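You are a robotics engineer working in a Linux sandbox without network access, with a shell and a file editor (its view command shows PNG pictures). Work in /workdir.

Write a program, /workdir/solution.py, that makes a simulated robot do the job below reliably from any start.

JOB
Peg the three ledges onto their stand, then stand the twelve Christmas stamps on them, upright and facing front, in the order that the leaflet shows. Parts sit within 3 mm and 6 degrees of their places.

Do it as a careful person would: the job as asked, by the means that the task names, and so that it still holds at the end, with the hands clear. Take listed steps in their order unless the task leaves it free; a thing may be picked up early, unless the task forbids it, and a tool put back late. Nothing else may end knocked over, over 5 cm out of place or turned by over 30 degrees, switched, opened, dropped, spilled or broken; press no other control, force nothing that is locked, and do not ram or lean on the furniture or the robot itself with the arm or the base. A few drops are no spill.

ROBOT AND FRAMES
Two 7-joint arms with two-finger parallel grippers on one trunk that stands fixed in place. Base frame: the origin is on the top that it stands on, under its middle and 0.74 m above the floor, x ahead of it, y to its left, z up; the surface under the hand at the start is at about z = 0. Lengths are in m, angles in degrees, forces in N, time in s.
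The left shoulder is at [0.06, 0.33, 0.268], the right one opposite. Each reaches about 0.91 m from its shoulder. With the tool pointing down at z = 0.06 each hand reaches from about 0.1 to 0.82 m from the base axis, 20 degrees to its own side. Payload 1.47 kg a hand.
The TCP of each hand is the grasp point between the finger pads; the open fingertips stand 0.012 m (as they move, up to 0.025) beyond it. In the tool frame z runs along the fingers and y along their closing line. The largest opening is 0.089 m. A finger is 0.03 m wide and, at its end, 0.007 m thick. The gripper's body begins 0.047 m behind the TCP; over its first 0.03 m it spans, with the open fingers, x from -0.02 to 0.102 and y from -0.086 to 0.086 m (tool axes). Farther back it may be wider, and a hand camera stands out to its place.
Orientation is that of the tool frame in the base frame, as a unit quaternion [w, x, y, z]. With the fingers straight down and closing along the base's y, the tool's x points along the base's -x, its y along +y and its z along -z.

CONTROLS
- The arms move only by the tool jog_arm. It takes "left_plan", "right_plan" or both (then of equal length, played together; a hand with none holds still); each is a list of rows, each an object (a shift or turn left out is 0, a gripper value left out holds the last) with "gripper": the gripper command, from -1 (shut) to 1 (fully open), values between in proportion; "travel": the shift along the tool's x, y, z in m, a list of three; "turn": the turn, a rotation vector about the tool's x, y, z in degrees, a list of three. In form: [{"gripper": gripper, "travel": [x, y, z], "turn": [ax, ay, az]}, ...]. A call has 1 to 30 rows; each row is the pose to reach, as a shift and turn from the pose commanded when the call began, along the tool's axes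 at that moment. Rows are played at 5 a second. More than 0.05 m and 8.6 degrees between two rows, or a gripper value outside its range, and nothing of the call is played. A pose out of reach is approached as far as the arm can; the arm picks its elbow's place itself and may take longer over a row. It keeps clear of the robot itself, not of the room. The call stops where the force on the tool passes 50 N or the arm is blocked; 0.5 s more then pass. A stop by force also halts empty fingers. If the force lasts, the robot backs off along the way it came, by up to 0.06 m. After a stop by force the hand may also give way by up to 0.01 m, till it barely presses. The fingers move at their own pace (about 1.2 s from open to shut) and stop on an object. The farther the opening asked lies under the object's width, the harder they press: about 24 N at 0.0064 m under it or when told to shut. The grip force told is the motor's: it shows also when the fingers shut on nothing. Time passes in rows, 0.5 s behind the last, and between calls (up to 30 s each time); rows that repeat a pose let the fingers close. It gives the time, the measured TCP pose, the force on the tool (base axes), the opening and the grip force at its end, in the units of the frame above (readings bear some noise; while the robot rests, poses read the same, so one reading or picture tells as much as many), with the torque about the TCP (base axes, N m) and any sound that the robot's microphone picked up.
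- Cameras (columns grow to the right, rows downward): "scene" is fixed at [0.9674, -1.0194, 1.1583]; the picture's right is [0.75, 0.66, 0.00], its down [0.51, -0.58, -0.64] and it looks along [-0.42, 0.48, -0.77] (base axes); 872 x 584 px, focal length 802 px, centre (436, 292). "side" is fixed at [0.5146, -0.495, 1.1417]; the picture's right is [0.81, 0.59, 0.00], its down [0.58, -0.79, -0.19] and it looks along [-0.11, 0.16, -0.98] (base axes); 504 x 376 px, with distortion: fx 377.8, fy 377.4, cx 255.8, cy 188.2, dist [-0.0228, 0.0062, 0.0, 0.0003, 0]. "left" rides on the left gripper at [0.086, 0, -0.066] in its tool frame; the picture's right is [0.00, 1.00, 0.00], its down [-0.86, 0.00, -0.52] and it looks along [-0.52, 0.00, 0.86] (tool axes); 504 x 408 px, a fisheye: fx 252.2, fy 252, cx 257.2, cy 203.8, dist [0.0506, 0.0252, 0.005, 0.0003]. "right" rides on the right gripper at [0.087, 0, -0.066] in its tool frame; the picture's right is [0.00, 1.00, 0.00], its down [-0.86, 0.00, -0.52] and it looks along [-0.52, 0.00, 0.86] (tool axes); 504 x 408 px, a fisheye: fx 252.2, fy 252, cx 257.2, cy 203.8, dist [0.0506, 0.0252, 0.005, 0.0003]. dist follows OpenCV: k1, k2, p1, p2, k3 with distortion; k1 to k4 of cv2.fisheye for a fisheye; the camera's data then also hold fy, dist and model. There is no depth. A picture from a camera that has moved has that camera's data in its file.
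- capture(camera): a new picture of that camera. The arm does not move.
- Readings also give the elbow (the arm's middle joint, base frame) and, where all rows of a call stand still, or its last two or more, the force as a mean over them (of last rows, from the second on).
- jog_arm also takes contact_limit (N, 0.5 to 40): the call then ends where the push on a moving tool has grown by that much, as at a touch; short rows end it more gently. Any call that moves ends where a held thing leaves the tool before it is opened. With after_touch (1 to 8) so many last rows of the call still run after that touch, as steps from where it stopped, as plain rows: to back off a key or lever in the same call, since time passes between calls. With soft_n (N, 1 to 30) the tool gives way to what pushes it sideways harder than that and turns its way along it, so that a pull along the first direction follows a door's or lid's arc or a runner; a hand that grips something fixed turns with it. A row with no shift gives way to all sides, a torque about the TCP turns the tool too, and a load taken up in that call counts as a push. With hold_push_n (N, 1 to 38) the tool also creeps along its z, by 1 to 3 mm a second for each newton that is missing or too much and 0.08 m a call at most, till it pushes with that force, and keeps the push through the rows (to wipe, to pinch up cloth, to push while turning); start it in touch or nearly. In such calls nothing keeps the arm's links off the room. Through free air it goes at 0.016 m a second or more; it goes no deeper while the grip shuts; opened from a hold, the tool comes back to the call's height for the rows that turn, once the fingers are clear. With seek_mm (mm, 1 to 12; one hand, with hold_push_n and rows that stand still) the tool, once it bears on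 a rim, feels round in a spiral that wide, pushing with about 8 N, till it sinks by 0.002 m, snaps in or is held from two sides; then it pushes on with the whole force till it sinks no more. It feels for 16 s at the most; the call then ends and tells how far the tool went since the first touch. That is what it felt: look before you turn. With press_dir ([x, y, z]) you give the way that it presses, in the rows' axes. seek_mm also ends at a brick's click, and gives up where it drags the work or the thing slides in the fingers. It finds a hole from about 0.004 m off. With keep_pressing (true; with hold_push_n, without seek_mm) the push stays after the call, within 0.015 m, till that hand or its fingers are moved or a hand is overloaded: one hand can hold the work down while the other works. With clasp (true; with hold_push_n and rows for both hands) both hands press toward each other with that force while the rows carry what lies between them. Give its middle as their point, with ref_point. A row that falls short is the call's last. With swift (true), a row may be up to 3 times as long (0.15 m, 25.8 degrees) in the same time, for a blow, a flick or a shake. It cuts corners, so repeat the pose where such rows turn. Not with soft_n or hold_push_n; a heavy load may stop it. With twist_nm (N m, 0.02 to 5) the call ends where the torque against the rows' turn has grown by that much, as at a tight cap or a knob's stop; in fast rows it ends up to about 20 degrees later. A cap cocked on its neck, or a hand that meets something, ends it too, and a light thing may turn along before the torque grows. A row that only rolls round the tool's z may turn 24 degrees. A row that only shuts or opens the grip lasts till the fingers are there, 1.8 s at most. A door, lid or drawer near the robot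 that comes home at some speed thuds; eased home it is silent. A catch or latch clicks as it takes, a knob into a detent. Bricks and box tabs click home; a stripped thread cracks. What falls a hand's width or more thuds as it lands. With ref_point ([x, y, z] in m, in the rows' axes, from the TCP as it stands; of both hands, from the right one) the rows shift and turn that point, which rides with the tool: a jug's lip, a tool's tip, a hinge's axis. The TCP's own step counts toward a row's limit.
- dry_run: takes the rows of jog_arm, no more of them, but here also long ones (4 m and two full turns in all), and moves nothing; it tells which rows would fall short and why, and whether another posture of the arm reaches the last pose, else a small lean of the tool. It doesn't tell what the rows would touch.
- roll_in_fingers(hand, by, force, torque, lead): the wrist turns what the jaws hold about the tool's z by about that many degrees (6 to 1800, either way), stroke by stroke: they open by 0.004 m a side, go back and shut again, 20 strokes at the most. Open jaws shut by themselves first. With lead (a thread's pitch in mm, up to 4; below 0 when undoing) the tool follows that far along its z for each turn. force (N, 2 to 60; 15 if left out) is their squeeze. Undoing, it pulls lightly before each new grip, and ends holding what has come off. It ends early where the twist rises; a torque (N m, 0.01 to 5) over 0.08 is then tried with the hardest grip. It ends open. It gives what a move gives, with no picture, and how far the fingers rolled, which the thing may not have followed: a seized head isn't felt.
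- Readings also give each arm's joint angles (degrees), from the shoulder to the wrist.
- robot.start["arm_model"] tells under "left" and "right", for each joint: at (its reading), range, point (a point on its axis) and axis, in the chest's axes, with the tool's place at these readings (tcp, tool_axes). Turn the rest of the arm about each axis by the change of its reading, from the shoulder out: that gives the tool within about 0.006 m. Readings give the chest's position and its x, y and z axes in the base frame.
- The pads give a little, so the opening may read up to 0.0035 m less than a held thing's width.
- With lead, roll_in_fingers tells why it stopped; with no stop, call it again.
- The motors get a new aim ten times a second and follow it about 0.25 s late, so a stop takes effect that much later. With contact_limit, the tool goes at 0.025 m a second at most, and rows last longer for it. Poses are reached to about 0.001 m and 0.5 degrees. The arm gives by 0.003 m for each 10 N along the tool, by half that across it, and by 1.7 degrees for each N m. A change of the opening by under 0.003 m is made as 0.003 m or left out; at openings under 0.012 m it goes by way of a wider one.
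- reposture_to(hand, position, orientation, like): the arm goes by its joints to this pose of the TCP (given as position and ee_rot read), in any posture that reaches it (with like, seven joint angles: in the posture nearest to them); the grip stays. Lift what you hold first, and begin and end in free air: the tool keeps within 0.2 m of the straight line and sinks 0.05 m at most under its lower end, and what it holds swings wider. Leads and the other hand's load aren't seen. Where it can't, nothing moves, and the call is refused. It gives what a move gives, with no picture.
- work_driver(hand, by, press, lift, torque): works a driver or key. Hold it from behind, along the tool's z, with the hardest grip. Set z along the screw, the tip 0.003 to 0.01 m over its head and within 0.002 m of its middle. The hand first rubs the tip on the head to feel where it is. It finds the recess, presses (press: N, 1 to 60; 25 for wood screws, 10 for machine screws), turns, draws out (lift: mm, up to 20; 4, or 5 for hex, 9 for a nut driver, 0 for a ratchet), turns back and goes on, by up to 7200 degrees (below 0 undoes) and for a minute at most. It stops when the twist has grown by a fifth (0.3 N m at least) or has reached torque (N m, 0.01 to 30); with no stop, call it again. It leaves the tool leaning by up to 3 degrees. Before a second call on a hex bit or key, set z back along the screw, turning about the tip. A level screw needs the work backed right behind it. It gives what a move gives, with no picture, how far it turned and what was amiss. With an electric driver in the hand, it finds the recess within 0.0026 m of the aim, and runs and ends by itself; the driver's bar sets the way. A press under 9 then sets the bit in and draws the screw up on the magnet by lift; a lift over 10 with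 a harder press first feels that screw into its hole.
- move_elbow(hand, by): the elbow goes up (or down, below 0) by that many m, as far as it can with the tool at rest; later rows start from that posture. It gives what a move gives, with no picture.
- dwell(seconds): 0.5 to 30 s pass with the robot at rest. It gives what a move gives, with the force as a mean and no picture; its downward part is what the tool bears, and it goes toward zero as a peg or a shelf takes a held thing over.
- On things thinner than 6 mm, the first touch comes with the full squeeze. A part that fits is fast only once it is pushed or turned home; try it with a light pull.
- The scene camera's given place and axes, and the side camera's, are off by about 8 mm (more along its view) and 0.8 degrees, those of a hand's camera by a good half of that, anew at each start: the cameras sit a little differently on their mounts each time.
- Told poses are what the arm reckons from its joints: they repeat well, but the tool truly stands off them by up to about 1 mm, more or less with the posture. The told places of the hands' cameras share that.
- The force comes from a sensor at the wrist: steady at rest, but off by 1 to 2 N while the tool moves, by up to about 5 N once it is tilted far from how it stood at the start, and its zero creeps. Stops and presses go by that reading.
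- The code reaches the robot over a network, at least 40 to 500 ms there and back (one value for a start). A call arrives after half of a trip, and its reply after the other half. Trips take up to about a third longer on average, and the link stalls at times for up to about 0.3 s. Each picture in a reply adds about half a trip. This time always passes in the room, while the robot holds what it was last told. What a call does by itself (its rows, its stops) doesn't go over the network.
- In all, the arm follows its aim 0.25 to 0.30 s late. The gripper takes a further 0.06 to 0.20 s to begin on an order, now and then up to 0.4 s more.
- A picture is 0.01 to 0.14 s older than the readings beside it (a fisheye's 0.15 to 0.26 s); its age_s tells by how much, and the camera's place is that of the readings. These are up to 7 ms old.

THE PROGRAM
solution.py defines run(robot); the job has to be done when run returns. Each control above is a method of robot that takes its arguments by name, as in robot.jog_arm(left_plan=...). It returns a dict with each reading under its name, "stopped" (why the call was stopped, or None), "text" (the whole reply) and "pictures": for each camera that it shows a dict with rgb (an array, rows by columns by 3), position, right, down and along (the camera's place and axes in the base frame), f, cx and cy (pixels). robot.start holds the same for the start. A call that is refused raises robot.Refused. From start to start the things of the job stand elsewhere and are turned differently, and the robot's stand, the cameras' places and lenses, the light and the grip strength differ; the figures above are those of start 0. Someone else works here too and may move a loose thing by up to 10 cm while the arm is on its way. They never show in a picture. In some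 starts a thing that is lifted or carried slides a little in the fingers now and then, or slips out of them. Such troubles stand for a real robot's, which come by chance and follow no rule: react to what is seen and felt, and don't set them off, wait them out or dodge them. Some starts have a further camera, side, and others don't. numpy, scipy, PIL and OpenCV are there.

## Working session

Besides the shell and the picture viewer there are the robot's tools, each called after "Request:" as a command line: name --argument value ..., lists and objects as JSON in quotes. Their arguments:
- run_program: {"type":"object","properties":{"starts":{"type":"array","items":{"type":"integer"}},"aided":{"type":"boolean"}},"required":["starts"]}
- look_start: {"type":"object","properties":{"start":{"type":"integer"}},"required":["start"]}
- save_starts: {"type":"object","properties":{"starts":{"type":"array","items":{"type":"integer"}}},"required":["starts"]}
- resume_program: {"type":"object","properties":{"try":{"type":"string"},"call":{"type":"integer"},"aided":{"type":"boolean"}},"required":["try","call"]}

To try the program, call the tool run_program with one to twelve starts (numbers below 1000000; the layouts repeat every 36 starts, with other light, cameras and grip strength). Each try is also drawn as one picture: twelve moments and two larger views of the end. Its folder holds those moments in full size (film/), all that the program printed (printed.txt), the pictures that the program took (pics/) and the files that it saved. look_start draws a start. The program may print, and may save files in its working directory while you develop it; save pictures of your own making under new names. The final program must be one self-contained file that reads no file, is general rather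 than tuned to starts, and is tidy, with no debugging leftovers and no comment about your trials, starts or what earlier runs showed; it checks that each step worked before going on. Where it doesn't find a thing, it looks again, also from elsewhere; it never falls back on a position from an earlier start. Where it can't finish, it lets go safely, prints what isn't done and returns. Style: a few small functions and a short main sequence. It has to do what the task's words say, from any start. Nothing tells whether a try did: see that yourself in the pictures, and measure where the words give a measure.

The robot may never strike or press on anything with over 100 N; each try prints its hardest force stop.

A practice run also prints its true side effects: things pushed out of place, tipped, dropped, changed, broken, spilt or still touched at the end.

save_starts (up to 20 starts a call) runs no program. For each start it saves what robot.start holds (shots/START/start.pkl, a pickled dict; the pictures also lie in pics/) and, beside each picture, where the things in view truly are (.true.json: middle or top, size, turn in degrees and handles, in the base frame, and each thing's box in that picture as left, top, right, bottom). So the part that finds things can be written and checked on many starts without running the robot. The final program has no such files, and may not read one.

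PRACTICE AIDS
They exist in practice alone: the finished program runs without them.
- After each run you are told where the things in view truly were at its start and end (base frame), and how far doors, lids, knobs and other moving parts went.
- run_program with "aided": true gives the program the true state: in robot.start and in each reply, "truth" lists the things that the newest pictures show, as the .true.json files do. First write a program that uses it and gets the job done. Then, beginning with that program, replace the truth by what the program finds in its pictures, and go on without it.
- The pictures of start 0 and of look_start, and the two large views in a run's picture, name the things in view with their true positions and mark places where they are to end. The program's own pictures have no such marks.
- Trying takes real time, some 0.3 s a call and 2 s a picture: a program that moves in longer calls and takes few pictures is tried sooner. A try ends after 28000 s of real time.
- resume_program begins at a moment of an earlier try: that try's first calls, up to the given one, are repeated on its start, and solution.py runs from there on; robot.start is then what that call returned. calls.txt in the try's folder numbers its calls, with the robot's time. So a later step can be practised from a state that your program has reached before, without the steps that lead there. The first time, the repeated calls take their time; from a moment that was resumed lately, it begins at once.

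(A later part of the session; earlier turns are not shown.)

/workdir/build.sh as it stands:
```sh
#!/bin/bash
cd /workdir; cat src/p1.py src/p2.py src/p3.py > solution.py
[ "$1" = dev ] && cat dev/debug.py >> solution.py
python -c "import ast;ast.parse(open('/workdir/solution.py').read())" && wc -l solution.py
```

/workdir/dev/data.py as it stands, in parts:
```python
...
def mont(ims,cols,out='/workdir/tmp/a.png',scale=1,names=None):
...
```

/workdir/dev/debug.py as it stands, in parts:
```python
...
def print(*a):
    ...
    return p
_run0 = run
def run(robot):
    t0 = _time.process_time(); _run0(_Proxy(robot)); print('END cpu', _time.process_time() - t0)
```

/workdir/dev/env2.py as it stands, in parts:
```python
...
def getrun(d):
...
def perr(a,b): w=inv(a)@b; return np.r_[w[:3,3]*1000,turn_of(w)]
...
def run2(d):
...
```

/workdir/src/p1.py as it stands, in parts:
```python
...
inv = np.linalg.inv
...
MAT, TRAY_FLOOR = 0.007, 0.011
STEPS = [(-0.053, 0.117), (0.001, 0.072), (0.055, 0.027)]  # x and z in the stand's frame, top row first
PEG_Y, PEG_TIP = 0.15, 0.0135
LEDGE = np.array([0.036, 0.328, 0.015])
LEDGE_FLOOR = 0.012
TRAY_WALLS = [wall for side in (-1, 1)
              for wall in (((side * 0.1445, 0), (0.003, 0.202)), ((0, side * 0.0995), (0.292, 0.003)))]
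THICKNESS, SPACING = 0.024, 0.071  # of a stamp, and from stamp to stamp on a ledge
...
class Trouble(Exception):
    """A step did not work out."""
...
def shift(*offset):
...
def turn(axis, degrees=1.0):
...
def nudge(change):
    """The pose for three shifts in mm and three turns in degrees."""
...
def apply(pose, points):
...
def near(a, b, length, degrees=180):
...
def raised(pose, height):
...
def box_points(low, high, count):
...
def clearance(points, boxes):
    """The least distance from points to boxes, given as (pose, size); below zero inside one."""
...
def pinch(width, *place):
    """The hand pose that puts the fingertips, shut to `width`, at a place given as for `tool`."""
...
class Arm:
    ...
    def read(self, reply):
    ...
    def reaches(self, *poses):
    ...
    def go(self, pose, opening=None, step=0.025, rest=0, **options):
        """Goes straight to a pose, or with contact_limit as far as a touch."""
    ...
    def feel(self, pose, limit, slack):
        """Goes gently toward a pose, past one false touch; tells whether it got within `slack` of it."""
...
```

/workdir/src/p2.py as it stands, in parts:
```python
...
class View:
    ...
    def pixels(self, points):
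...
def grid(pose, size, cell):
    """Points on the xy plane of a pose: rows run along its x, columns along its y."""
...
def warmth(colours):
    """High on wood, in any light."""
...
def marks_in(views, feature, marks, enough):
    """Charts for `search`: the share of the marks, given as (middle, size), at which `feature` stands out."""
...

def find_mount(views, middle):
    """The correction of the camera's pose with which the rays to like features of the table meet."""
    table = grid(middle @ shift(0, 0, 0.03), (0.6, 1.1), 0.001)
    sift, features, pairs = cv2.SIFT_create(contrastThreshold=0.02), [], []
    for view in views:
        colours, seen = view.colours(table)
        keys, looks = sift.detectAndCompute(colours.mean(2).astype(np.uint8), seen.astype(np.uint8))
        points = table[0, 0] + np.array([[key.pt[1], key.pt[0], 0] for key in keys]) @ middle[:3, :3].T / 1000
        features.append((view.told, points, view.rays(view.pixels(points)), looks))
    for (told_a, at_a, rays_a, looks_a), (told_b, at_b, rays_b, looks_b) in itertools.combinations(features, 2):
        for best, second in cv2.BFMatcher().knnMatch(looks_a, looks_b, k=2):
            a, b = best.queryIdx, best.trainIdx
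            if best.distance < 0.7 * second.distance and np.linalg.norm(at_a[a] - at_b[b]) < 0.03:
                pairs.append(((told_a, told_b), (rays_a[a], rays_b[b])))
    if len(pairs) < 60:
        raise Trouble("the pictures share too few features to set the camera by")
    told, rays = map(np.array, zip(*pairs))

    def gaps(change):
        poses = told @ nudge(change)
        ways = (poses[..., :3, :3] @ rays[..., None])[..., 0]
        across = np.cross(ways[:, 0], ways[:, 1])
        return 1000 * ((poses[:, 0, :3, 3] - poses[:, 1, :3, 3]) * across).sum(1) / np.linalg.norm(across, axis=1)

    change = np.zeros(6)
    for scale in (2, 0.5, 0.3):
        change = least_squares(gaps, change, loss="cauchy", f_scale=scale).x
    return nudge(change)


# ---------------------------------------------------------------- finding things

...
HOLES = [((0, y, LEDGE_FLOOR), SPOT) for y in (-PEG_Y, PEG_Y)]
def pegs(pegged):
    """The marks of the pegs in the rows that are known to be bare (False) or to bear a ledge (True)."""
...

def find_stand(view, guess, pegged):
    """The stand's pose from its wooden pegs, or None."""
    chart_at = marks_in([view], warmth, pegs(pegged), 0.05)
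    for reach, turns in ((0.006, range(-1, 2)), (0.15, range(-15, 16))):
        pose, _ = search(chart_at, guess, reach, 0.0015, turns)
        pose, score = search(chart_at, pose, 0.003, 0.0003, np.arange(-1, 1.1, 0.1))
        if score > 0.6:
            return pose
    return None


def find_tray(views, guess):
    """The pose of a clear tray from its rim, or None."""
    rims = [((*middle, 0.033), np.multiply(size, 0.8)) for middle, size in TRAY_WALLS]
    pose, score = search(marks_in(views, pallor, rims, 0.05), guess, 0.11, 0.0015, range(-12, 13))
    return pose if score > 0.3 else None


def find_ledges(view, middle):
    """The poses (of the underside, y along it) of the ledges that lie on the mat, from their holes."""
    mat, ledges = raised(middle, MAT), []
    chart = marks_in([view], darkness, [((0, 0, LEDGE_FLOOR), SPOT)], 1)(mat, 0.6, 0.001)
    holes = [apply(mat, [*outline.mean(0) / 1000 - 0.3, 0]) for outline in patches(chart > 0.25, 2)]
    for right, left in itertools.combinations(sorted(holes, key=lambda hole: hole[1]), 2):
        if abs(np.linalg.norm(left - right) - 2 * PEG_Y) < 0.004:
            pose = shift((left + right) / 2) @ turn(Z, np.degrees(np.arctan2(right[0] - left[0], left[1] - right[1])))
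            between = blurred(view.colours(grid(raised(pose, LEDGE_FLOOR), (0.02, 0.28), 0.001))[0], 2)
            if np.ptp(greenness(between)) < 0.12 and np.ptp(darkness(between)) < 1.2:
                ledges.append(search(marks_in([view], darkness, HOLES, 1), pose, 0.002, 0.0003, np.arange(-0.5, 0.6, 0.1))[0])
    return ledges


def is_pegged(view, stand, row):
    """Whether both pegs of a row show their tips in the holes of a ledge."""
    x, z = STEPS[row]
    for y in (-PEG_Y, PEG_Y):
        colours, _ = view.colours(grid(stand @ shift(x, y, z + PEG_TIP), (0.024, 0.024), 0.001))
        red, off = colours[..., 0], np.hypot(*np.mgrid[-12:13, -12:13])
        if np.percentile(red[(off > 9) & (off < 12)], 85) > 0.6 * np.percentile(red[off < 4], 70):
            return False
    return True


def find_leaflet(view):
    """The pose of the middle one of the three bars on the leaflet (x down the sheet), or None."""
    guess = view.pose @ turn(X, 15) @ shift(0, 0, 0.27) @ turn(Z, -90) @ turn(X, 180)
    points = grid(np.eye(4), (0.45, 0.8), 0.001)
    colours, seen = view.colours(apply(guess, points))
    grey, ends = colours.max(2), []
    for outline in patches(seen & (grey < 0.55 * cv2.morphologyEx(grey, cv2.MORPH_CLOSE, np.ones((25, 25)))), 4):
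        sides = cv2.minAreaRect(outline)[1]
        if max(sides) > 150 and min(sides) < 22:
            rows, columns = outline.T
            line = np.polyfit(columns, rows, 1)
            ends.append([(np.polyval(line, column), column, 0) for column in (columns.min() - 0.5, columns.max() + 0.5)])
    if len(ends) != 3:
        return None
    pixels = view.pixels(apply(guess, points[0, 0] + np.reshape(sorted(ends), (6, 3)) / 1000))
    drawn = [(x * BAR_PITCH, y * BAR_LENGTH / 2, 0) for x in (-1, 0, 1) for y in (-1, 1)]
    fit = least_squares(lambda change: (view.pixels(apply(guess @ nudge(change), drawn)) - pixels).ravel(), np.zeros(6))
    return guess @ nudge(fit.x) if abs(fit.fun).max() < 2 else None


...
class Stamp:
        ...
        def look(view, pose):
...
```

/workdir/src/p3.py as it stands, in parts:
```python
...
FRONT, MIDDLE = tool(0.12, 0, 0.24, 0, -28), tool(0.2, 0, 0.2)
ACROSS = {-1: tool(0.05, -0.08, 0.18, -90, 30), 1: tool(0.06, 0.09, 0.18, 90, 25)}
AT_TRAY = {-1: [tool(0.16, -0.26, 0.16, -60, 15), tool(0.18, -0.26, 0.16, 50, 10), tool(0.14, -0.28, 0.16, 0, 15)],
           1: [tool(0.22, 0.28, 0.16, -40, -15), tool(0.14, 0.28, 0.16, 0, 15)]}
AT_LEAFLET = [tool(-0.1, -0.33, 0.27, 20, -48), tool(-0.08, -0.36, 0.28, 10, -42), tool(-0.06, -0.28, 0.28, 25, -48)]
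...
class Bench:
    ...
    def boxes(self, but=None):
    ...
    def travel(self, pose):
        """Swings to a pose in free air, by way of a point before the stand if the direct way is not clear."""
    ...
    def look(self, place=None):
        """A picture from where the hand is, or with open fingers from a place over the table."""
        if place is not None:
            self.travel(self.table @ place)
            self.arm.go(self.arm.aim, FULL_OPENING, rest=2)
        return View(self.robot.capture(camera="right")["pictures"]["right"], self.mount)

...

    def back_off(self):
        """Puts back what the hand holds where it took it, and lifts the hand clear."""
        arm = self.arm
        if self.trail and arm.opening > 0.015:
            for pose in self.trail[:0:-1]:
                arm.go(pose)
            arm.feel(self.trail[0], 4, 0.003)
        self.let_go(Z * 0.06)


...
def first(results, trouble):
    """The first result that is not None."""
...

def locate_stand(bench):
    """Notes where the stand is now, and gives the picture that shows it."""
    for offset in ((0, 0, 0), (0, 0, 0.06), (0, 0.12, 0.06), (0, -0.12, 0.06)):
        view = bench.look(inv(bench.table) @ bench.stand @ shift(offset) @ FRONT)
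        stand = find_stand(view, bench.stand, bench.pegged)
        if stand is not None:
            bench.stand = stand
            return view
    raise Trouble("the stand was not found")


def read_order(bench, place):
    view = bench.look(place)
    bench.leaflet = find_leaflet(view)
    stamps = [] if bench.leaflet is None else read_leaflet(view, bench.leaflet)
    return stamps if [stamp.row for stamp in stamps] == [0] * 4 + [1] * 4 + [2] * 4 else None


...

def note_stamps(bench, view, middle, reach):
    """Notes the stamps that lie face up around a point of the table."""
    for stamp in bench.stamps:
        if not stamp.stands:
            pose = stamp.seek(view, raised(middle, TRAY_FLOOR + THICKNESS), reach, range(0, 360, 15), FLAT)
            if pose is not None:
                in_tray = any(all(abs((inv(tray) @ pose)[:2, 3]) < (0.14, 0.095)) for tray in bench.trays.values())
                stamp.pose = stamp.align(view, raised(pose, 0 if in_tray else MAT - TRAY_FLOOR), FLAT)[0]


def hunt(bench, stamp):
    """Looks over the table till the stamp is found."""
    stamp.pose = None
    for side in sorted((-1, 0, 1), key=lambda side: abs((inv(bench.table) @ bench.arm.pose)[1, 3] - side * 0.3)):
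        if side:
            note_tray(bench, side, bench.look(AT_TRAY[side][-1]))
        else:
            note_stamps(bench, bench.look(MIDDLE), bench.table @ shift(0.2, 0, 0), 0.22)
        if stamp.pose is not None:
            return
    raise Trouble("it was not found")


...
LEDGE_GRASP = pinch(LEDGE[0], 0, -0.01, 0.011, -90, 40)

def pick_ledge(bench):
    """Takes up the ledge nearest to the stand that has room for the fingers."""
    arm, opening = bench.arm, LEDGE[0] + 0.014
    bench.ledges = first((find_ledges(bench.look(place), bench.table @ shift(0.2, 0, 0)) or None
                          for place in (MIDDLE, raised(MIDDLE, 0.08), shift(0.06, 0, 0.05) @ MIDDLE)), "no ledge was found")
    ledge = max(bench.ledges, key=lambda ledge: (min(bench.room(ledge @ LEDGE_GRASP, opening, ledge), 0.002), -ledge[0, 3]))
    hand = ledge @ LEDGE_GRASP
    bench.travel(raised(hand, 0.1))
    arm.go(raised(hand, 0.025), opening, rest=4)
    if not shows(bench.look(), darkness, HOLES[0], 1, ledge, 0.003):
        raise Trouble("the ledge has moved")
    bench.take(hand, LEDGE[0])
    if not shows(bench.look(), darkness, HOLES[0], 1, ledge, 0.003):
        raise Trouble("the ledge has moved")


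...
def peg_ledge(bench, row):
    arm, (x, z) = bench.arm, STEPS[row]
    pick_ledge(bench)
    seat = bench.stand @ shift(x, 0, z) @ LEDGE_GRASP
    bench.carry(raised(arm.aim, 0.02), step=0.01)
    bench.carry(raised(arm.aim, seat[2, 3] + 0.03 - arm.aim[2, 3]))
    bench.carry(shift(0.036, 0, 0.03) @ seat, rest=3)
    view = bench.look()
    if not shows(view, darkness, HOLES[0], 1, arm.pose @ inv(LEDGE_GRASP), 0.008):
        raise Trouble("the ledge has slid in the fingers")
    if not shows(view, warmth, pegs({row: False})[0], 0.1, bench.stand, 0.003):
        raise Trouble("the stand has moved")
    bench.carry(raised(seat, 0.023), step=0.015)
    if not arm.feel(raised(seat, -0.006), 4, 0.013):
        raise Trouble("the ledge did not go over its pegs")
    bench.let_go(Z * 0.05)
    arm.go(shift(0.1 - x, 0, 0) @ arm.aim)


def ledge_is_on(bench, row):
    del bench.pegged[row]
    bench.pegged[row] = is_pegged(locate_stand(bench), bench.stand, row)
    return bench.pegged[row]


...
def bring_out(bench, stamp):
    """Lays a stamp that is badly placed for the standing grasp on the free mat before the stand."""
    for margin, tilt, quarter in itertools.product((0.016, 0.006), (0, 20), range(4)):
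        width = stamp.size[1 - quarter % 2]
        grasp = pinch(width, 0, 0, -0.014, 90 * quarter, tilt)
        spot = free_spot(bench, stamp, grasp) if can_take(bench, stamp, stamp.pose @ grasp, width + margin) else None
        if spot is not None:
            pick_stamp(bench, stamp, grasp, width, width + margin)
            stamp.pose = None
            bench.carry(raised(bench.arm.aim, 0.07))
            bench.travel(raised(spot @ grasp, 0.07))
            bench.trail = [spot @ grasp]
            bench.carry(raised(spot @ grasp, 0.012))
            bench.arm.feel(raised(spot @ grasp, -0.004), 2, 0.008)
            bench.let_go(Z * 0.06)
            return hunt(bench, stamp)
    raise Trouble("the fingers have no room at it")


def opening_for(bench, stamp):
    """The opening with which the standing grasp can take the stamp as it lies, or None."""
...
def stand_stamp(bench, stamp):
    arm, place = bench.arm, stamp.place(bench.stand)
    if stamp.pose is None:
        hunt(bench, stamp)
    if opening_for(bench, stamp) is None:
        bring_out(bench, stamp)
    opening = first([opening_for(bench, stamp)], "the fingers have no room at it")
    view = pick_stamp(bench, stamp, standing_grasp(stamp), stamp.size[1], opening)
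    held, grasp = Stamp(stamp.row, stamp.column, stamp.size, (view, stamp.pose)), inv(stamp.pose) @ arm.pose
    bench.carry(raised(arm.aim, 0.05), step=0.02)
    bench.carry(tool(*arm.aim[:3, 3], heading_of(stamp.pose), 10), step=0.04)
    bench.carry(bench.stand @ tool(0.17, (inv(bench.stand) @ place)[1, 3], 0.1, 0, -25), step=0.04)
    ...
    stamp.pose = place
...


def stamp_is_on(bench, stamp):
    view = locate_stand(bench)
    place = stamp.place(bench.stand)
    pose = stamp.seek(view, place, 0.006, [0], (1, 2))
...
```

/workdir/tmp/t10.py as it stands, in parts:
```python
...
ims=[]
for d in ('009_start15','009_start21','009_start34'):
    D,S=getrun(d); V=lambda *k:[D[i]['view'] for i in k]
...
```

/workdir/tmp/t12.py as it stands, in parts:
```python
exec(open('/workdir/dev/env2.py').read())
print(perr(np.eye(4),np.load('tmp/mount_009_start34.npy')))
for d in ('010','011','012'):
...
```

View /workdir/tmp/a.png

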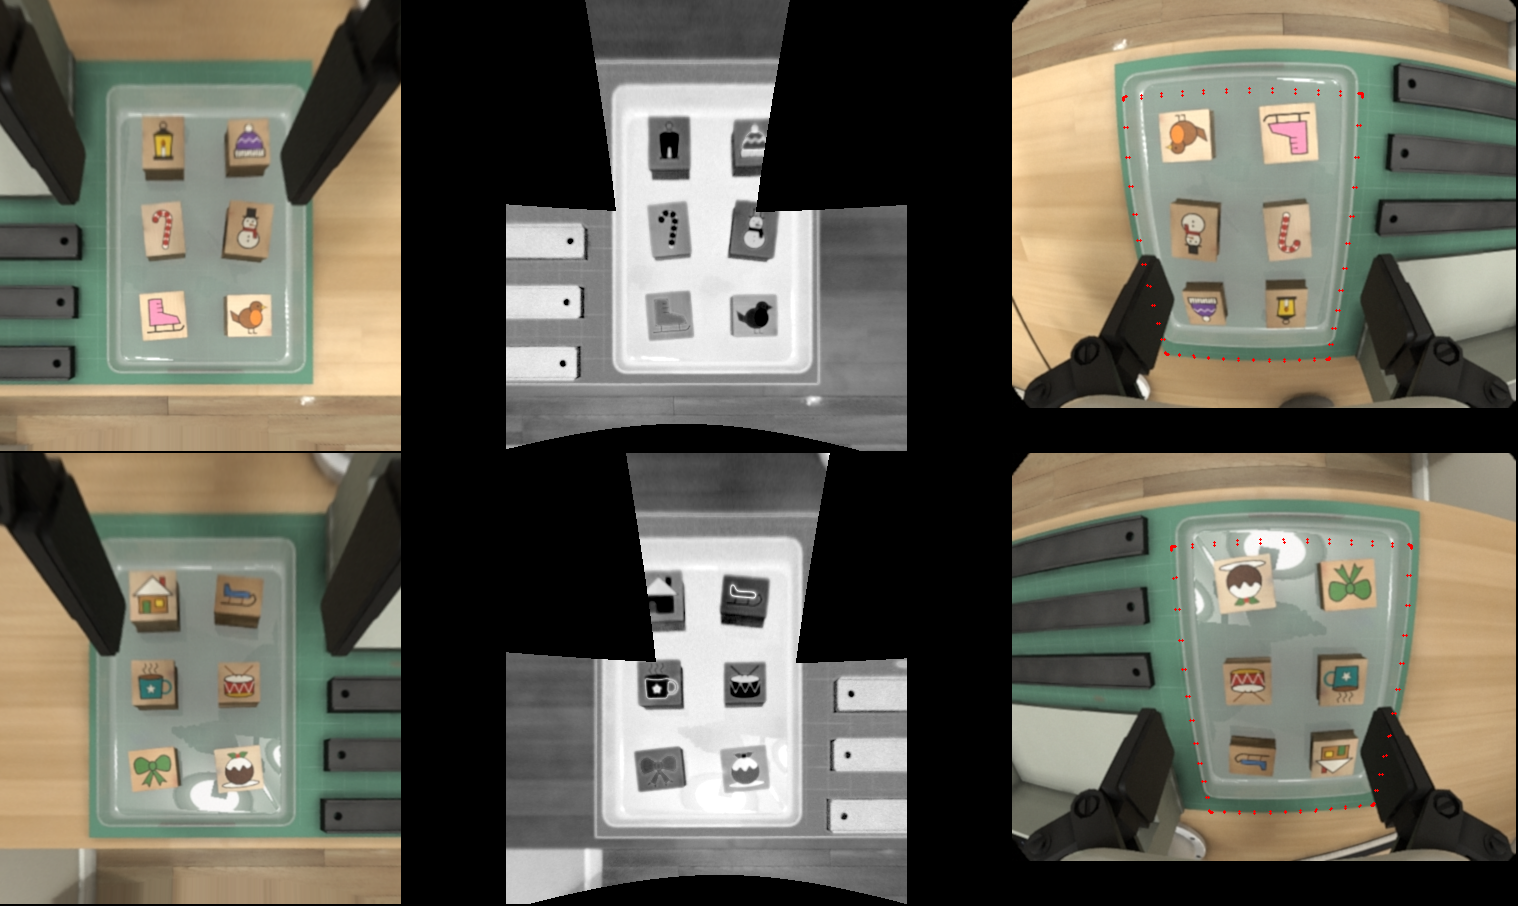

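```bash
cd /workdir && python - <<'EOF'
s=open('src/p2.py').read()
s=s.replace('''def find_stand(view, guess, pegged):
    """The stand's pose from its wooden pegs, or None."""
    chart_at = marks_in([view], warmth, pegs(pegged), 0.05)''','''def find_stand(views, guess, pegged):
    """The stand's pose from its wooden pegs, or None."""
    chart_at = marks_in(views, warmth, pegs(pegged), 0.05 * len(views))''')
a=s.index('def find_tray'); b=s.index('def find_ledges')
s=s[:a]+'''def find_tray(view, guess):
    """The pose of a clear tray, which is pale up to its rim; or None."""
    inside, outside = (marks_in([view], pallor, [((*np.add(middle, np.sign(middle) * offset), 0.033), np.multiply(size, 0.8))
                                                 for middle, size in TRAY_WALLS], 0.05) for offset in (-0.0015, 0.0045))
    pose, score = search(lambda *where: inside(*where) - outside(*where), guess, 0.1, 0.0015, range(-12, 13))
    return pose if score > 0.7 else None


'''+s[b:]
open('src/p2.py','w').write(s)
EOF
cat > tmp/t13.py <<'EOF'
exec(open('/workdir/dev/env2.py').read())
src=open('src/p2.py').read(); a=src.index('def find_mount'); b=src.index('    def gaps')
exec(src[a:b].replace('find_mount','get_pairs')+'    return told,rays\n')
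def solve(told,rays,wplane,split=False):
    def res(change,w):
        poses=told@nudge(change); ways=(poses[...,:3,:3]@rays[...,None])[...,0]; eyes=poses[...,:3,3]
        across=np.cross(ways[:,0],ways[:,1]); g=1000*((eyes[:,0]-eyes[:,1])*across).sum(1)/np.linalg.norm(across,axis=1)
        hit=eyes+ways*(0.035-eyes[...,2:])/ways[...,2:]
        d=1000*(hit[:,0]-hit[:,1])[:,:2].ravel()
        return g if w==0 else d
    c=np.zeros(6)
    for sc in (2,.5): c=least_squares(res,c,loss='cauchy',f_scale=sc,args=(0,)).x
    for sc in (1,.3): c=least_squares(res,c,loss='cauchy',f_scale=sc,args=(wplane,)).x
    return c
_s=search
def evalm(views,M,S,T):
    for v in views.values(): v.pose=v.told@M
    o=[]
    bare=dict.fromkeys(range(3),False)
    o.append(('close',perr(S,find_stand([views['a0'],views['a1']],S,bare))[[0,1,5]]))
    if 'front' in views: o.append(('front',perr(S,find_stand([views['front']],S,bare))[[0,1,5]]))
    L=find_ledges(views['mid'],S@shift(0.2,0,0)); o.append(('ledge',np.mean([perr(S,l)[[0,1]] for l in L],0)-[195,0]))
    l=min(L,key=lambda l:abs(l[0,3]-T[0])); o.append(('hole',perr(l,search(marks_in([views['hole']],darkness,HOLES[:1],1),l,0.005,0.0002,[0])[0])[:2]))
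    return o
for d in ('009_start15','009_start21','009_start34','011','012','010'):
    if '_' in d:
        D,S=getrun(d); sets={'all':[k for k in D if k[0]=='v' and k not in('v5','v6')],'7':['v0','v1','v2','v3','v8','v9','v10']}
        V=dict(a0=D['v0']['view'],a1=D['v8']['view'],mid=D['v7']['view'],hole=D['L20_a']['view']); T=D['L20_a']['pose'][:3,3]
    else:
        if d=='011': continue
        D=run2(d); S=D[9 if d=='012' else 10]['S']
        if d=='012': sets={'7':range(1,8),'9':[0,*range(1,8),10]}; V=dict(a0=D[1]['view'],a1=D[4]['view'],front=D[9]['view'],mid=D[10]['view'],hole=D[14]['view']); T=D[14]['pose'][:3,3]
        else: sets={'8':range(1,9)}; V=dict(a0=D[1]['view'],a1=D[5]['view'],front=D[14]['view'],mid=D[10]['view'],hole=D[11]['view']); T=D[11]['pose'][:3,3]
    for n,ks in sets.items():
        for k in ks: D[k]['view'].pose=D[k]['view'].told
        told,rays=get_pairs([D[k]['view'] for k in ks],S@shift(0.12,0,0))
        for w in (0,1):
            c=solve(told,rays,w); print(d,n,len(told),w,c,*[f'{a} {b}' for a,b in evalm(V,nudge(c),S,T)])
D=run2('012'); S=D[0]['S']
for i,side in ((3,1),(7,-1)):
    def search(*a): r=_s(*a); print(r[1]); return r
    print(perr(S,find_tray(D[i]['view'],S@shift(0.12,side*0.3,0))))
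EOF
python tmp/t13.py
```

```text
009_start15 all 1124 0 [-0.78 -2.03  6.71 -0.13 -0.46  0.2 ] close [-0.6  0.   0. ] ledge [-0.76 -0.27] hole [ 0.6 -0.8]
009_start15 all 1124 1 [-0.22 -3.37  7.55 -0.34 -0.53  0.18] close [-0.3 -0.3 -0.1] ledge [-0.59 -0.42] hole [-0.2 -0.6]
009_start15 7 439 0 [-1.18 -1.63  6.5  -0.05 -0.36  0.18] close [-0.6 -0.3 -0.1] ledge [-0.65 -0.47] hole [ 0.4 -0.6]
009_start15 7 439 1 [-1.59 -2.49  8.21 -0.11 -0.21  0.09] close [-0.3 -0.3  0. ] ledge [-0.57 -0.76] hole [-0.4  0. ]
009_start21 all 1061 0 [-5.3  -2.97  1.23 -0.18  0.04  0.21] close [0.6 0.  0. ] ledge [0.42 0.29] hole [-0.6 -1. ]
009_start21 all 1061 1 [-5.46 -2.96  1.1  -0.17  0.06  0.21] close [0.6 0.  0.1] ledge [0.43 0.29] hole [-0.2 -1. ]
009_start21 7 420 0 [-4.79 -2.86  1.47 -0.15 -0.07  0.2 ] close [0.6 0.  0. ] ledge [0.41 0.38] hole [-0.4 -1.2]
009_start21 7 420 1 [-5.08 -2.94  1.15 -0.17 -0.02  0.2 ] close [0.6 0.  0. ] ledge [0.45 0.39] hole [-0.4 -1.2]
009_start34 all 925 0 [ 1.94 -1.07  5.89 -0.62 -0.14  0.48] close [0.9 0.6 0.1] ledge [0.9  0.68] hole [-0.2 -0.6]
009_start34 all 925 1 [ 1.9  -1.26  5.9  -0.67 -0.14  0.47] close [0.9 0.6 0.1] ledge [0.74 0.74] hole [ 0.2 -0.6]
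009_start34 7 391 0 [ 1.76 -0.98  6.35 -0.57 -0.09  0.49] close [0.9 0.6 0.1] ledge [0.96 0.58] hole [-0.6 -0.4]
009_start34 7 391 1 [ 2.01 -1.09  5.96 -0.63 -0.16  0.49] close [0.9 0.6 0.1] ledge [0.87 0.7 ] hole [-0.2 -0.6]
012 7 422 0 [ 1.71 -1.    7.43 -0.52 -0.1   0.43] close [1.2 0.6 0. ] front [ 1.18 -0.92 -0.8 ] ledge [1.01 0.83] hole [0.  1.4]
012 7 422 1 [ 1.9  -0.89  5.93 -0.59 -0.17  0.45] close [0.9 0.6 0. ] front [2.36 2.44 0.8 ] ledge [0.85 1.05] hole [0.4 0.4]
012 9 689 0 [ 1.9  -0.82  6.14 -0.56 -0.15  0.46] close [0.9 0.6 0. ] front [ 2.08  0.27 -0.2 ] ledge [0.81 0.97] hole [0.2 0.8]
012 9 689 1 [ 1.81 -0.97  5.95 -0.62 -0.14  0.47] close [0.9 0.6 0. ] front [2.07 2.39 0.8 ] ledge [0.81 0.91] hole [0.4 0.8]
010 8 424 0 [ 2.17 -1.44  6.27 -0.67 -0.16  0.47] close [0.6 0.3 0. ] front [0.57 1.81 0.8 ] ledge [-16.07  25.36] hole [-1.   0.6]
010 8 424 1 [ 1.81 -1.45  6.   -0.7  -0.11  0.46] close [0.6 0.3 0. ] front [0.57 1.79 0.9 ] ledge [-16.11  25.47] hole [-0.8  0.6]
1.1947284
[123. 306.   0.   0.   0.   0.]
1.1547173
[ 124.5 -304.5    0.     0.     0.     0. ]
```

```bash
cd /workdir && python - <<'EOF'
s=open('src/p2.py').read()
a=s.index('def find_mount'); b=s.index('# ---------------------------------------------------------------- finding things')
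s=s[:a]+'''def find_mount(views, faces):
    """The correction of the camera's pose with which all views put the stamps' prints at the same places."""
    plane = grid(faces, (0.4, 0.9), 0.001)
    sift, features, pairs = cv2.SIFT_create(contrastThreshold=0.02), [], []
    for view in views:
        colours, seen = view.colours(plane)
        keys, looks = sift.detectAndCompute(colours.mean(2).astype(np.uint8), seen.astype(np.uint8))
        points = apply(faces, [(key.pt[1] / 1000 - 0.2, key.pt[0] / 1000 - 0.45, 0) for key in keys])
        features.append((view.told, points, view.rays(view.pixels(points)), looks))
    for (told_a, at_a, rays_a, looks_a), (told_b, at_b, rays_b, looks_b) in itertools.combinations(features, 2):
        for best, second in cv2.BFMatcher().knnMatch(looks_a, looks_b, k=2):
            a, b = best.queryIdx, best.trainIdx
            if best.distance < 0.7 * second.distance and np.linalg.norm(at_a[a] - at_b[b]) < 0.02:
                pairs.append(((told_a, told_b), (rays_a[a], rays_b[b])))
    if len(pairs) < 60:
        raise Trouble("the pictures share too few features to set the camera by")
    told, rays = map(np.array, zip(*pairs))

    def gaps(change):
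        poses = told @ nudge(change)
        eyes, ways = poses[..., :3, 3], (poses[..., :3, :3] @ rays[..., None])[..., 0]
        hits = eyes + ways * (faces[2, 3] - eyes[..., 2:]) / ways[..., 2:]
        return 1000 * (hits[:, 0] - hits[:, 1]).ravel()

    change = np.zeros(6)
    for scale in (2, 1, 0.3):
        change = least_squares(gaps, change, loss="cauchy", f_scale=scale).x
    return nudge(change)


'''+s[b:]
open('src/p2.py','w').write(s)
EOF
cat > tmp/t14.py <<'EOF'
exec(open('/workdir/dev/env2.py').read())
for d in ('009_start15','009_start21','009_start34','011','012','010'):
    if '_' in d: D,S=getrun(d); ks=['v0','v1','v2','v3','v8','v9','v10']
    else: D=run2(d); S=D[0]['S']; ks=range(1,8)
    for k in ks: D[k]['view'].pose=D[k]['view'].told
    t=time.time(); print(d,perr(np.eye(4),find_mount([D[k]['view'] for k in ks],S@shift(0.12,0,0.035))),time.time()-t)
EOF
python tmp/t14.py
```

```text
009_start15 [-1.48 -2.48  8.02 -0.12 -0.24  0.14] 0.7201716899871826
009_start21 [-5.02 -2.94  1.16 -0.17 -0.04  0.21] 0.5606539249420166
009_start34 [ 1.92 -1.05  5.96 -0.62 -0.14  0.47] 0.44051241874694824
011 [ 2.43 -0.91  5.83 -0.6  -0.25  0.42] 0.5140583515167236
012 [ 1.94 -1.15  5.82 -0.65 -0.17  0.44] 0.5754194259643555
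010 [ 1.87 -1.46  6.03 -0.71 -0.12  0.45] 0.512944221496582
```

```bash
cd /workdir && python - <<'EOF'
s=open('src/p2.py').read()
a=s.index('def is_pegged'); b=s.index('def find_leaflet')
s=s[:a]+'''def shows_tip(view, peg):
    """Whether the tip of a peg shows in the hole of a dark ledge."""
    red = view.colours(grid(peg, (0.024, 0.024), 0.001))[0][..., 0]
    off = np.hypot(*np.mgrid[-12:13, -12:13])
    return np.percentile(red[(off > 9) & (off < 12)], 90) < 0.65 * np.median(red[off < 3])


'''+s[b:]
open('src/p2.py','w').write(s)
s=open('src/p3.py').read()
s=s.replace('''from a place over the table."""
        if place is not None:
            self.travel(self.table @ place)''','''from another place."""
        if place is not None:
            self.travel(place)''')
a=s.index('def locate_stand'); b=s.index('def read_order')
s=s[:a]+'''def glance_at_stand(bench):
    """The stand's rough pose, and the picture from its front that shows it."""
    for offset in ((0, 0, 0), (0, 0, 0.06), (0, 0.12, 0.06), (0, -0.12, 0.06)):
        view = bench.look(bench.stand @ shift(offset) @ FRONT)
        stand = find_stand([view], bench.stand, bench.pegged)
        if stand is not None:
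            return stand, view
    raise Trouble("the stand was not found")


def measure_stand(bench):
    """Notes the stand's exact pose from a close look at each of its ends, and gives these pictures."""
    for _ in range(3):
        views = {side: bench.look(bench.stand @ ACROSS[side]) for side in (1, -1)}
        stand = find_stand(views.values(), bench.stand, bench.pegged)
        if stand is not None and near(stand, bench.stand, 0.02):
            bench.stand = stand
            return views
        bench.stand = glance_at_stand(bench)[0]
    raise Trouble("the stand's pegs were not found")


'''+s[b:]
a=s.index('    locate_stand(bench)\n    bench.table'); b=s.index('def note_stamps')
s=s[:a]+'''    bench.table = bench.stand = glance_at_stand(bench)[0]
    views = {side: [bench.look(bench.table @ place) for place in (ACROSS[side], *AT_TRAY[side])] for side in (1, -1)}
    bench.mount = find_mount(views[1] + views[-1], bench.table @ shift(0.12, 0, TRAY_FLOOR + THICKNESS))
    bench.stamps = first((read_order(bench, place) for place in AT_LEAFLET), "the leaflet could not be read")
    for side, (*_, view) in views.items():
        view.pose = view.told @ bench.mount
        note_tray(bench, side, view)
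    measure_stand(bench)


def note_tray(bench, side, view):
    """Notes where the tray on that side is, and the stamps in it."""
    guess = bench.trays.get(side, bench.table @ shift(0.12, side * 0.3, 0))
    bench.trays[side] = first([find_tray(view, guess)], "a tray was not found")
    note_stamps(bench, view, bench.trays[side], 0.17)


'''+s[b:]
s=s.replace('''    view = bench.look(place)
    bench.leaflet''','''    view = bench.look(bench.table @ place)
    bench.leaflet''')
s=s.replace("bench.look(AT_TRAY[side][-1])","bench.look(bench.table @ AT_TRAY[side][-1])").replace("bench.look(MIDDLE)","bench.look(bench.table @ MIDDLE)")
s=s.replace("find_ledges(bench.look(place),","find_ledges(bench.look(bench.table @ place),")
s=s.replace('''    bench.pegged[row] = is_pegged(locate_stand(bench), bench.stand, row)
''','''    views, (x, z) = measure_stand(bench), STEPS[row]
    bench.pegged[row] = all(shows_tip(view, bench.stand @ shift(x, side * PEG_Y, z + PEG_TIP)) for side, view in views.items())
''')
s=s.replace('''    view = locate_stand(bench)
    place = stamp.place''','''    stand, view = glance_at_stand(bench)
    if not near(stand, bench.stand, 0.006, 2):
        bench.stand = stand
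        measure_stand(bench)
    place = stamp.place''')
s=s.replace("raised(seat, -0.006), 4, 0.013)","raised(seat, -0.006), 4, 0.01)")
open('src/p3.py','w').write(s)
s=open('dev/debug.py').read()
s=s.replace("_run0 = run\n","""_st0 = shows_tip
def shows_tip(view, peg):
    red = view.colours(grid(peg, (0.024, 0.024), 0.001))[0][..., 0]; off = np.hypot(*np.mgrid[-12:13, -12:13])
    print('    tip', np.percentile(red[(off > 9) & (off < 12)], 90), np.median(red[off < 3])); return _st0(view, peg)
_run0 = run
""")
open('dev/debug.py','w').write(s)
EOF
./build.sh dev
```

```text
888 solution.py
```

Request:
run_program --starts '[34]' --aided true

```text
start 34: the program ran to its end; ended at 278 s after 159 calls; force stops 0; side effects: none; picture: runs/013_start34/film.png
truly, at the start (base frame, m): ledge stand middle [0.236, -0.218, 0.07], turned 90.0 degrees; stamp ledge middle [0.497, -0.221, 0.015], turned 90.0 degrees; stamp ledge middle [0.431, -0.217, 0.015], turned 90.0 degrees; stamp ledge middle [0.365, -0.213, 0.015], turned 90.0 degrees; sled stamp middle [0.272, -0.479, 0.023], turned 85.0 degrees; robin stamp middle [0.446, 0.131, 0.023], turned 91.0 degrees; drum stamp middle [0.359, -0.479, 0.023], turned 91.0 degrees; bow stamp middle [0.447, -0.565, 0.023], turned 96.0 degrees; cocoa stamp middle [0.36, -0.565, 0.023], turned 91.0 degrees; wool hat stamp middle [0.272, 0.131, 0.023], turned 92.0 degrees; pudding stamp middle [0.446, -0.479, 0.023], turned 96.0 degrees; skate stamp middle [0.446, 0.045, 0.023], turned 95.0 degrees; snowman stamp middle [0.359, 0.131, 0.023], turned 84.0 degrees; candy cane stamp middle [0.359, 0.045, 0.023], turned 96.0 degrees; cottage stamp middle [0.273, -0.565, 0.023], turned 92.0 degrees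; lantern stamp middle [0.272, 0.045, 0.023], turned 90.0 degrees
truly, at the end (base frame, m): ledge stand middle [0.236, -0.218, 0.07], turned 90.0 degrees; stamp ledge middle [0.497, -0.221, 0.015], turned 90.0 degrees; stamp ledge middle [0.431, -0.217, 0.015], turned 90.0 degrees; stamp ledge middle [0.37, -0.213, 0.015], turned 90.0 degrees; sled stamp middle [0.272, -0.479, 0.023], turned 85.0 degrees; robin stamp middle [0.446, 0.131, 0.023], turned 91.0 degrees; drum stamp middle [0.359, -0.479, 0.023], turned 91.0 degrees; bow stamp middle [0.447, -0.565, 0.023], turned 96.0 degrees; cocoa stamp middle [0.36, -0.565, 0.023], turned 91.0 degrees; wool hat stamp middle [0.272, 0.131, 0.023], turned 92.0 degrees; pudding stamp middle [0.446, -0.479, 0.023], turned 96.0 degrees; skate stamp middle [0.446, 0.045, 0.023], turned 95.0 degrees; snowman stamp middle [0.359, 0.131, 0.023], turned 84.0 degrees; candy cane stamp middle [0.359, 0.045, 0.023], turned 96.0 degrees; cottage stamp middle [0.273, -0.565, 0.023], turned 92.0 degrees; lantern stamp middle [0.272, 0.045, 0.023], turned 90.0 degrees
[pic 15] peg_ledge 2: the stand has moved
[pic 21] peg_ledge 2: the stand has moved
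[pic 27] peg_ledge 2: the stand has moved
[pic 33] peg_ledge 2: the stand has moved
[pic 39] peg_ledge 2: the stand has moved
[pic 41] Not done: ledge 3
[pic 41] END cpu 17.392645557
```

```bash
cd /workdir && grep -v "^  (" runs/013_start34/dbg.txt | grep -v -e seek -e find_ledges | cut -c1-150 | sed -n 12,60p; cat > tmp/t15.py <<'EOF'
exec(open('/workdir/dev/env2.py').read())
D=run2('013'); ims=[]
for i in (9,10,14,20):
  e=D[i]
  for x,z in STEPS[::-1]:
    c,seen=e['view'].colours(grid(e['stand']@shift(x,-0.15 if i!=9 else 0.15,z+0.0075),(0.04,0.04),0.0002))
    if i>10: c[100,:]=255; c[:,100]=255
    w=np.dstack([warmth(c)*600]*3); ims+=[c,w]
mont(ims,6)
EOF
python tmp/t15.py
```

```text
  [pic 006 call 22] survey/look
  [pic 007 call 25] survey/look
  [pic 008 call 28] survey/read_order/look
    search find_tray [ 0. -0. -1.] score 1.27
    search find_tray [-10.66  -8.82  -1.  ] score 1.24
  [pic 009 call 31] survey/measure_stand/look
  [pic 010 call 34] survey/measure_stand/look
    search find_stand [-6.05 -2.89 -1.  ] score 0.69
    search find_stand [-1.5  0.6  0. ] score 0.78
    STAND err [ 0.87  0.62 -0.  ]
  [pic 011 call 37] peg_ledge/pick_ledge/look
  [pic 012 call 40] peg_ledge/pick_ledge/look
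    search shows [-0.8  0.4  0. ] score 0.80
  [pic 013 call 43] peg_ledge/pick_ledge/look
    search shows [0.4 0.  0. ] score 0.79
  [pic 014 call 47] peg_ledge/look
    search shows [ 0.4  0.4 -0. ] score 0.76
    search shows [-1.2 -3.2  0. ] score 0.86
peg_ledge 2: the stand has moved
  [pic 015 call 56] ledge_is_on/measure_stand/look
  [pic 016 call 59] ledge_is_on/measure_stand/look
    search find_stand [0. 0. 0.] score 0.75
    search find_stand [ 0.3 -0.  -0.1] score 0.78
    STAND err [ 1.17  0.61 -0.1 ]
    tip 158.85849 151.36914
  [pic 017 call 62] peg_ledge/pick_ledge/look
  [pic 018 call 65] peg_ledge/pick_ledge/look
    search shows [-0.8 -0.   0. ] score 0.79
  [pic 019 call 68] peg_ledge/pick_ledge/look
    search shows [0.  0.4 0. ] score 0.79
  [pic 020 call 72] peg_ledge/look
    search shows [-0.8 -0.4 -0. ] score 0.78
    search shows [-1.2 -2.8  0. ] score 0.87
peg_ledge 2: the stand has moved
  [pic 021 call 81] ledge_is_on/measure_stand/look
  [pic 022 call 84] ledge_is_on/measure_stand/look
    search find_stand [-0.  0.  0.] score 0.76
    search find_stand [-0.  0.  0.] score 0.79
    STAND err [ 1.17  0.61 -0.1 ]
    tip 146.63321 134.17578
  [pic 023 call 87] peg_ledge/pick_ledge/look
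  [pic 024 call 90] peg_ledge/pick_ledge/look
    search shows [-0.8  0.   0. ] score 0.82
  [pic 025 call 93] peg_ledge/pick_ledge/look
    search shows [0. 0. 0.] score 0.80
  [pic 026 call 97] peg_ledge/look
    search shows [-0.4  1.2 -0. ] score 0.77
    search shows [-1.2 -3.2  0. ] score 0.86
peg_ledge 2: the stand has moved
```

View /workdir/tmp/a.png

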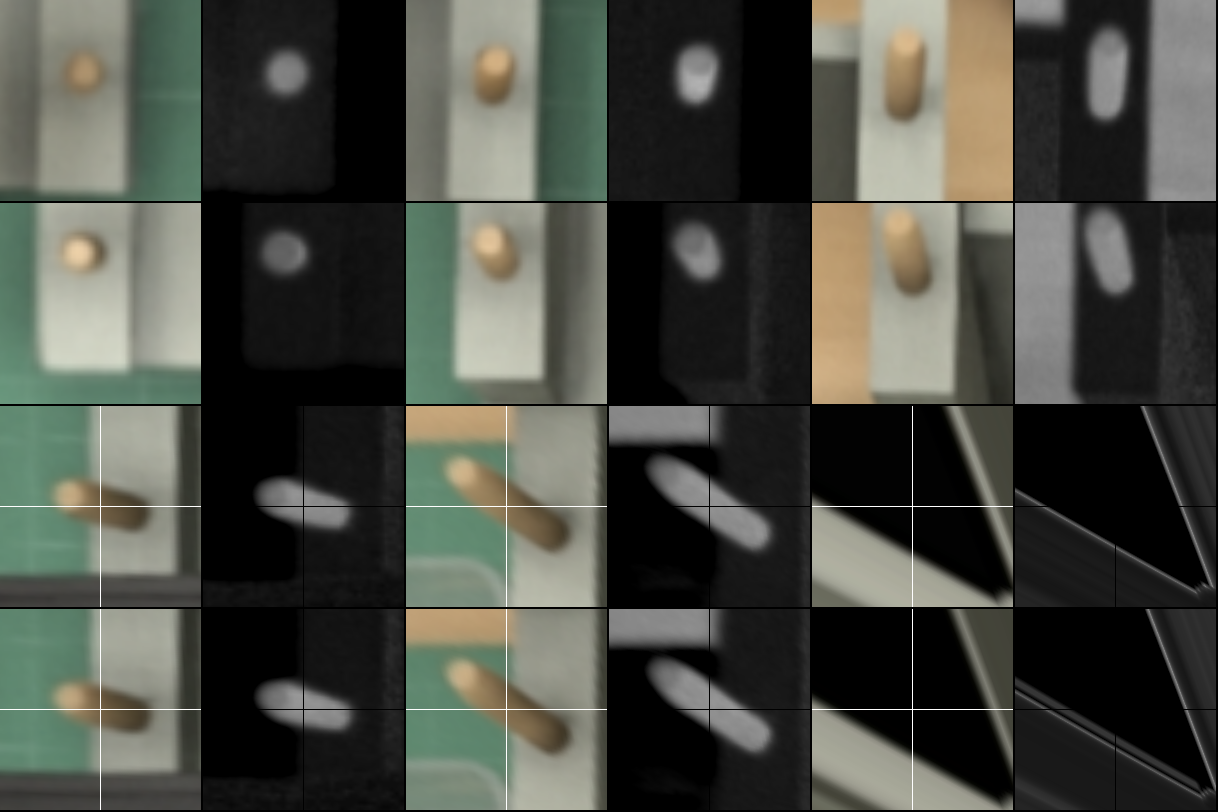

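```bash
cd /workdir && sed -i 's/0.1, bench.stand, 0.003)/0.1, bench.stand, 0.007)/' src/p3.py && ./build.sh dev
```

```text
888 solution.py
```

Request:
run_program --starts '[34]' --aided true

```text
start 34: the program ran to its end; ended at 295 s after 154 calls; force stops 0; side effects: none; picture: runs/014_start34/film.png
truly, at the start (base frame, m): ledge stand middle [0.236, -0.218, 0.07], turned 90.0 degrees; stamp ledge middle [0.497, -0.221, 0.015], turned 90.0 degrees; stamp ledge middle [0.431, -0.217, 0.015], turned 90.0 degrees; stamp ledge middle [0.365, -0.213, 0.015], turned 90.0 degrees; sled stamp middle [0.272, -0.479, 0.023], turned 85.0 degrees; robin stamp middle [0.446, 0.131, 0.023], turned 91.0 degrees; drum stamp middle [0.359, -0.479, 0.023], turned 91.0 degrees; bow stamp middle [0.447, -0.565, 0.023], turned 96.0 degrees; cocoa stamp middle [0.36, -0.565, 0.023], turned 91.0 degrees; wool hat stamp middle [0.272, 0.131, 0.023], turned 92.0 degrees; pudding stamp middle [0.446, -0.479, 0.023], turned 96.0 degrees; skate stamp middle [0.446, 0.045, 0.023], turned 95.0 degrees; snowman stamp middle [0.359, 0.131, 0.023], turned 84.0 degrees; candy cane stamp middle [0.359, 0.045, 0.023], turned 96.0 degrees; cottage stamp middle [0.273, -0.565, 0.023], turned 92.0 degrees; lantern stamp middle [0.272, 0.045, 0.023], turned 90.0 degrees
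truly, at the end (base frame, m): ledge stand middle [0.236, -0.218, 0.07], turned 90.0 degrees; stamp ledge middle [0.292, -0.217, 0.035], turned 90.0 degrees; stamp ledge middle [0.431, -0.217, 0.015], turned 90.0 degrees; stamp ledge middle [0.386, -0.192, 0.015], turned 90.0 degrees; sled stamp middle [0.272, -0.479, 0.023], turned 85.0 degrees; robin stamp middle [0.446, 0.131, 0.023], turned 91.0 degrees; drum stamp middle [0.359, -0.479, 0.023], turned 91.0 degrees; bow stamp middle [0.447, -0.565, 0.023], turned 96.0 degrees; cocoa stamp middle [0.36, -0.565, 0.023], turned 91.0 degrees; wool hat stamp middle [0.272, 0.131, 0.023], turned 92.0 degrees; pudding stamp middle [0.446, -0.479, 0.023], turned 96.0 degrees; skate stamp middle [0.446, 0.045, 0.023], turned 95.0 degrees; snowman stamp middle [0.359, 0.131, 0.023], turned 84.0 degrees; candy cane stamp middle [0.359, 0.045, 0.023], turned 96.0 degrees; cottage stamp middle [0.273, -0.565, 0.023], turned 92.0 degrees; lantern stamp middle [0.272, 0.045, 0.023], turned 90.0 degrees
[pic 13] peg_ledge 2: the ledge has moved
[pic 23] peg_ledge 1: the fingers met something on their way down
[pic 27] peg_ledge 1: the fingers met something on their way down
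[pic 31] peg_ledge 1: the fingers met something on their way down
[pic 35] peg_ledge 1: the fingers met something on their way down
[pic 39] peg_ledge 1: the fingers met something on their way down
[pic 41] Not done: ledge 2
[pic 41] END cpu 17.142940731
```

```bash
cd /workdir && python - <<'EOF'
s=open('src/p3.py').read()
s=s.replace('''    def back_off(self):''','''    def drag(self, thing, top, size):
        """Presses the shut fingers on a hemmed-in thing and draws it to where it has the most room."""
        def room(way):
            outline = apply(shift(way) @ top, box_points((-size[0] / 2, -size[1] / 2, -0.005), (size[0] / 2, size[1] / 2, -0.005), 12))
            edge = 0.29 - apply(inv(self.table), outline)[:, 0].max()
            return min(clearance(outline, self.boxes(thing)), edge + 0.02)

        arm = self.arm
        way = max((turn(Z, angle)[:3, 0] * 0.025 for angle in range(0, 360, 15)),
                  key=lambda way: room(way) + room(way / 2) + room(way / 4))
        hand = first((hand for hand in (top @ pinch(0, 0, 0, 0, heading) for heading in (-90, 90, 0, 180))
                      if arm.reaches(hand, raised(hand, 0.07))), "it is out of reach")
        self.travel(raised(hand, 0.07))
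        arm.go(raised(hand, 0.008), 0, rest=5)
        arm.feel(raised(hand, -0.005), 3, 0.01)
        arm.go(shift(way) @ arm.aim, step=0.003, hold_push_n=5)
        arm.go(raised(arm.aim, 0.07))

    def back_off(self):''')
a=s.index('def pick_ledge'); b=s.index('    bench.travel(raised(hand, 0.1))')
s=s[:a]+'''def choose_ledge(bench):
    """The ledge nearest to the stand that has room for the fingers, and the opening for it."""
    for _ in range(3):
        bench.ledges = first((find_ledges(bench.look(bench.table @ place), bench.table @ shift(0.2, 0, 0)) or None
                              for place in (MIDDLE, raised(MIDDLE, 0.08), shift(0.06, 0, 0.05) @ MIDDLE)), "no ledge was found")
        bench.ledges.sort(key=lambda ledge: ledge[0, 3])
        for opening, ledge in itertools.product(LEDGE[0] + np.array([0.014, 0.007]), bench.ledges):
            if bench.room(ledge @ LEDGE_GRASP, opening, ledge) > 0.0015:
                return ledge, opening
        bench.drag(bench.ledges[-1], raised(bench.ledges[-1], LEDGE_FLOOR), LEDGE)
    raise Trouble("the fingers have no room at any ledge")


def pick_ledge(bench):
    arm, (ledge, opening) = bench.arm, choose_ledge(bench)
    hand = ledge @ LEDGE_GRASP
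'''+s[b:]
s=s.replace('''            return hunt(bench, stamp)
    raise Trouble("the fingers have no room at it")
''','''            return
    bench.drag(stamp, stamp.pose, stamp.size)
''')
s=s.replace('''    if stamp.pose is None:
        hunt(bench, stamp)
    if opening_for(bench, stamp) is None:
        bring_out(bench, stamp)
''','''    if stamp.pose is None:
        hunt(bench, stamp)
    for _ in range(3):
        if opening_for(bench, stamp) is None:
            bring_out(bench, stamp)
            hunt(bench, stamp)
''')
open('src/p3.py','w').write(s)
EOF
./build.sh dev; grep -n "pic 020" runs/014_start34/dbg.txt;  grep -n "tip" runs/014_start34/dbg.txt | head -4
```

```text
917 solution.py
112:  [pic 020 call 74] ledge_is_on/measure_stand/look
79:    tip 172.64258 176.69922
116:    tip 73.6125 139.64453
117:    tip 86.56797 167.75
141:    tip 176.5164 190.88379
```

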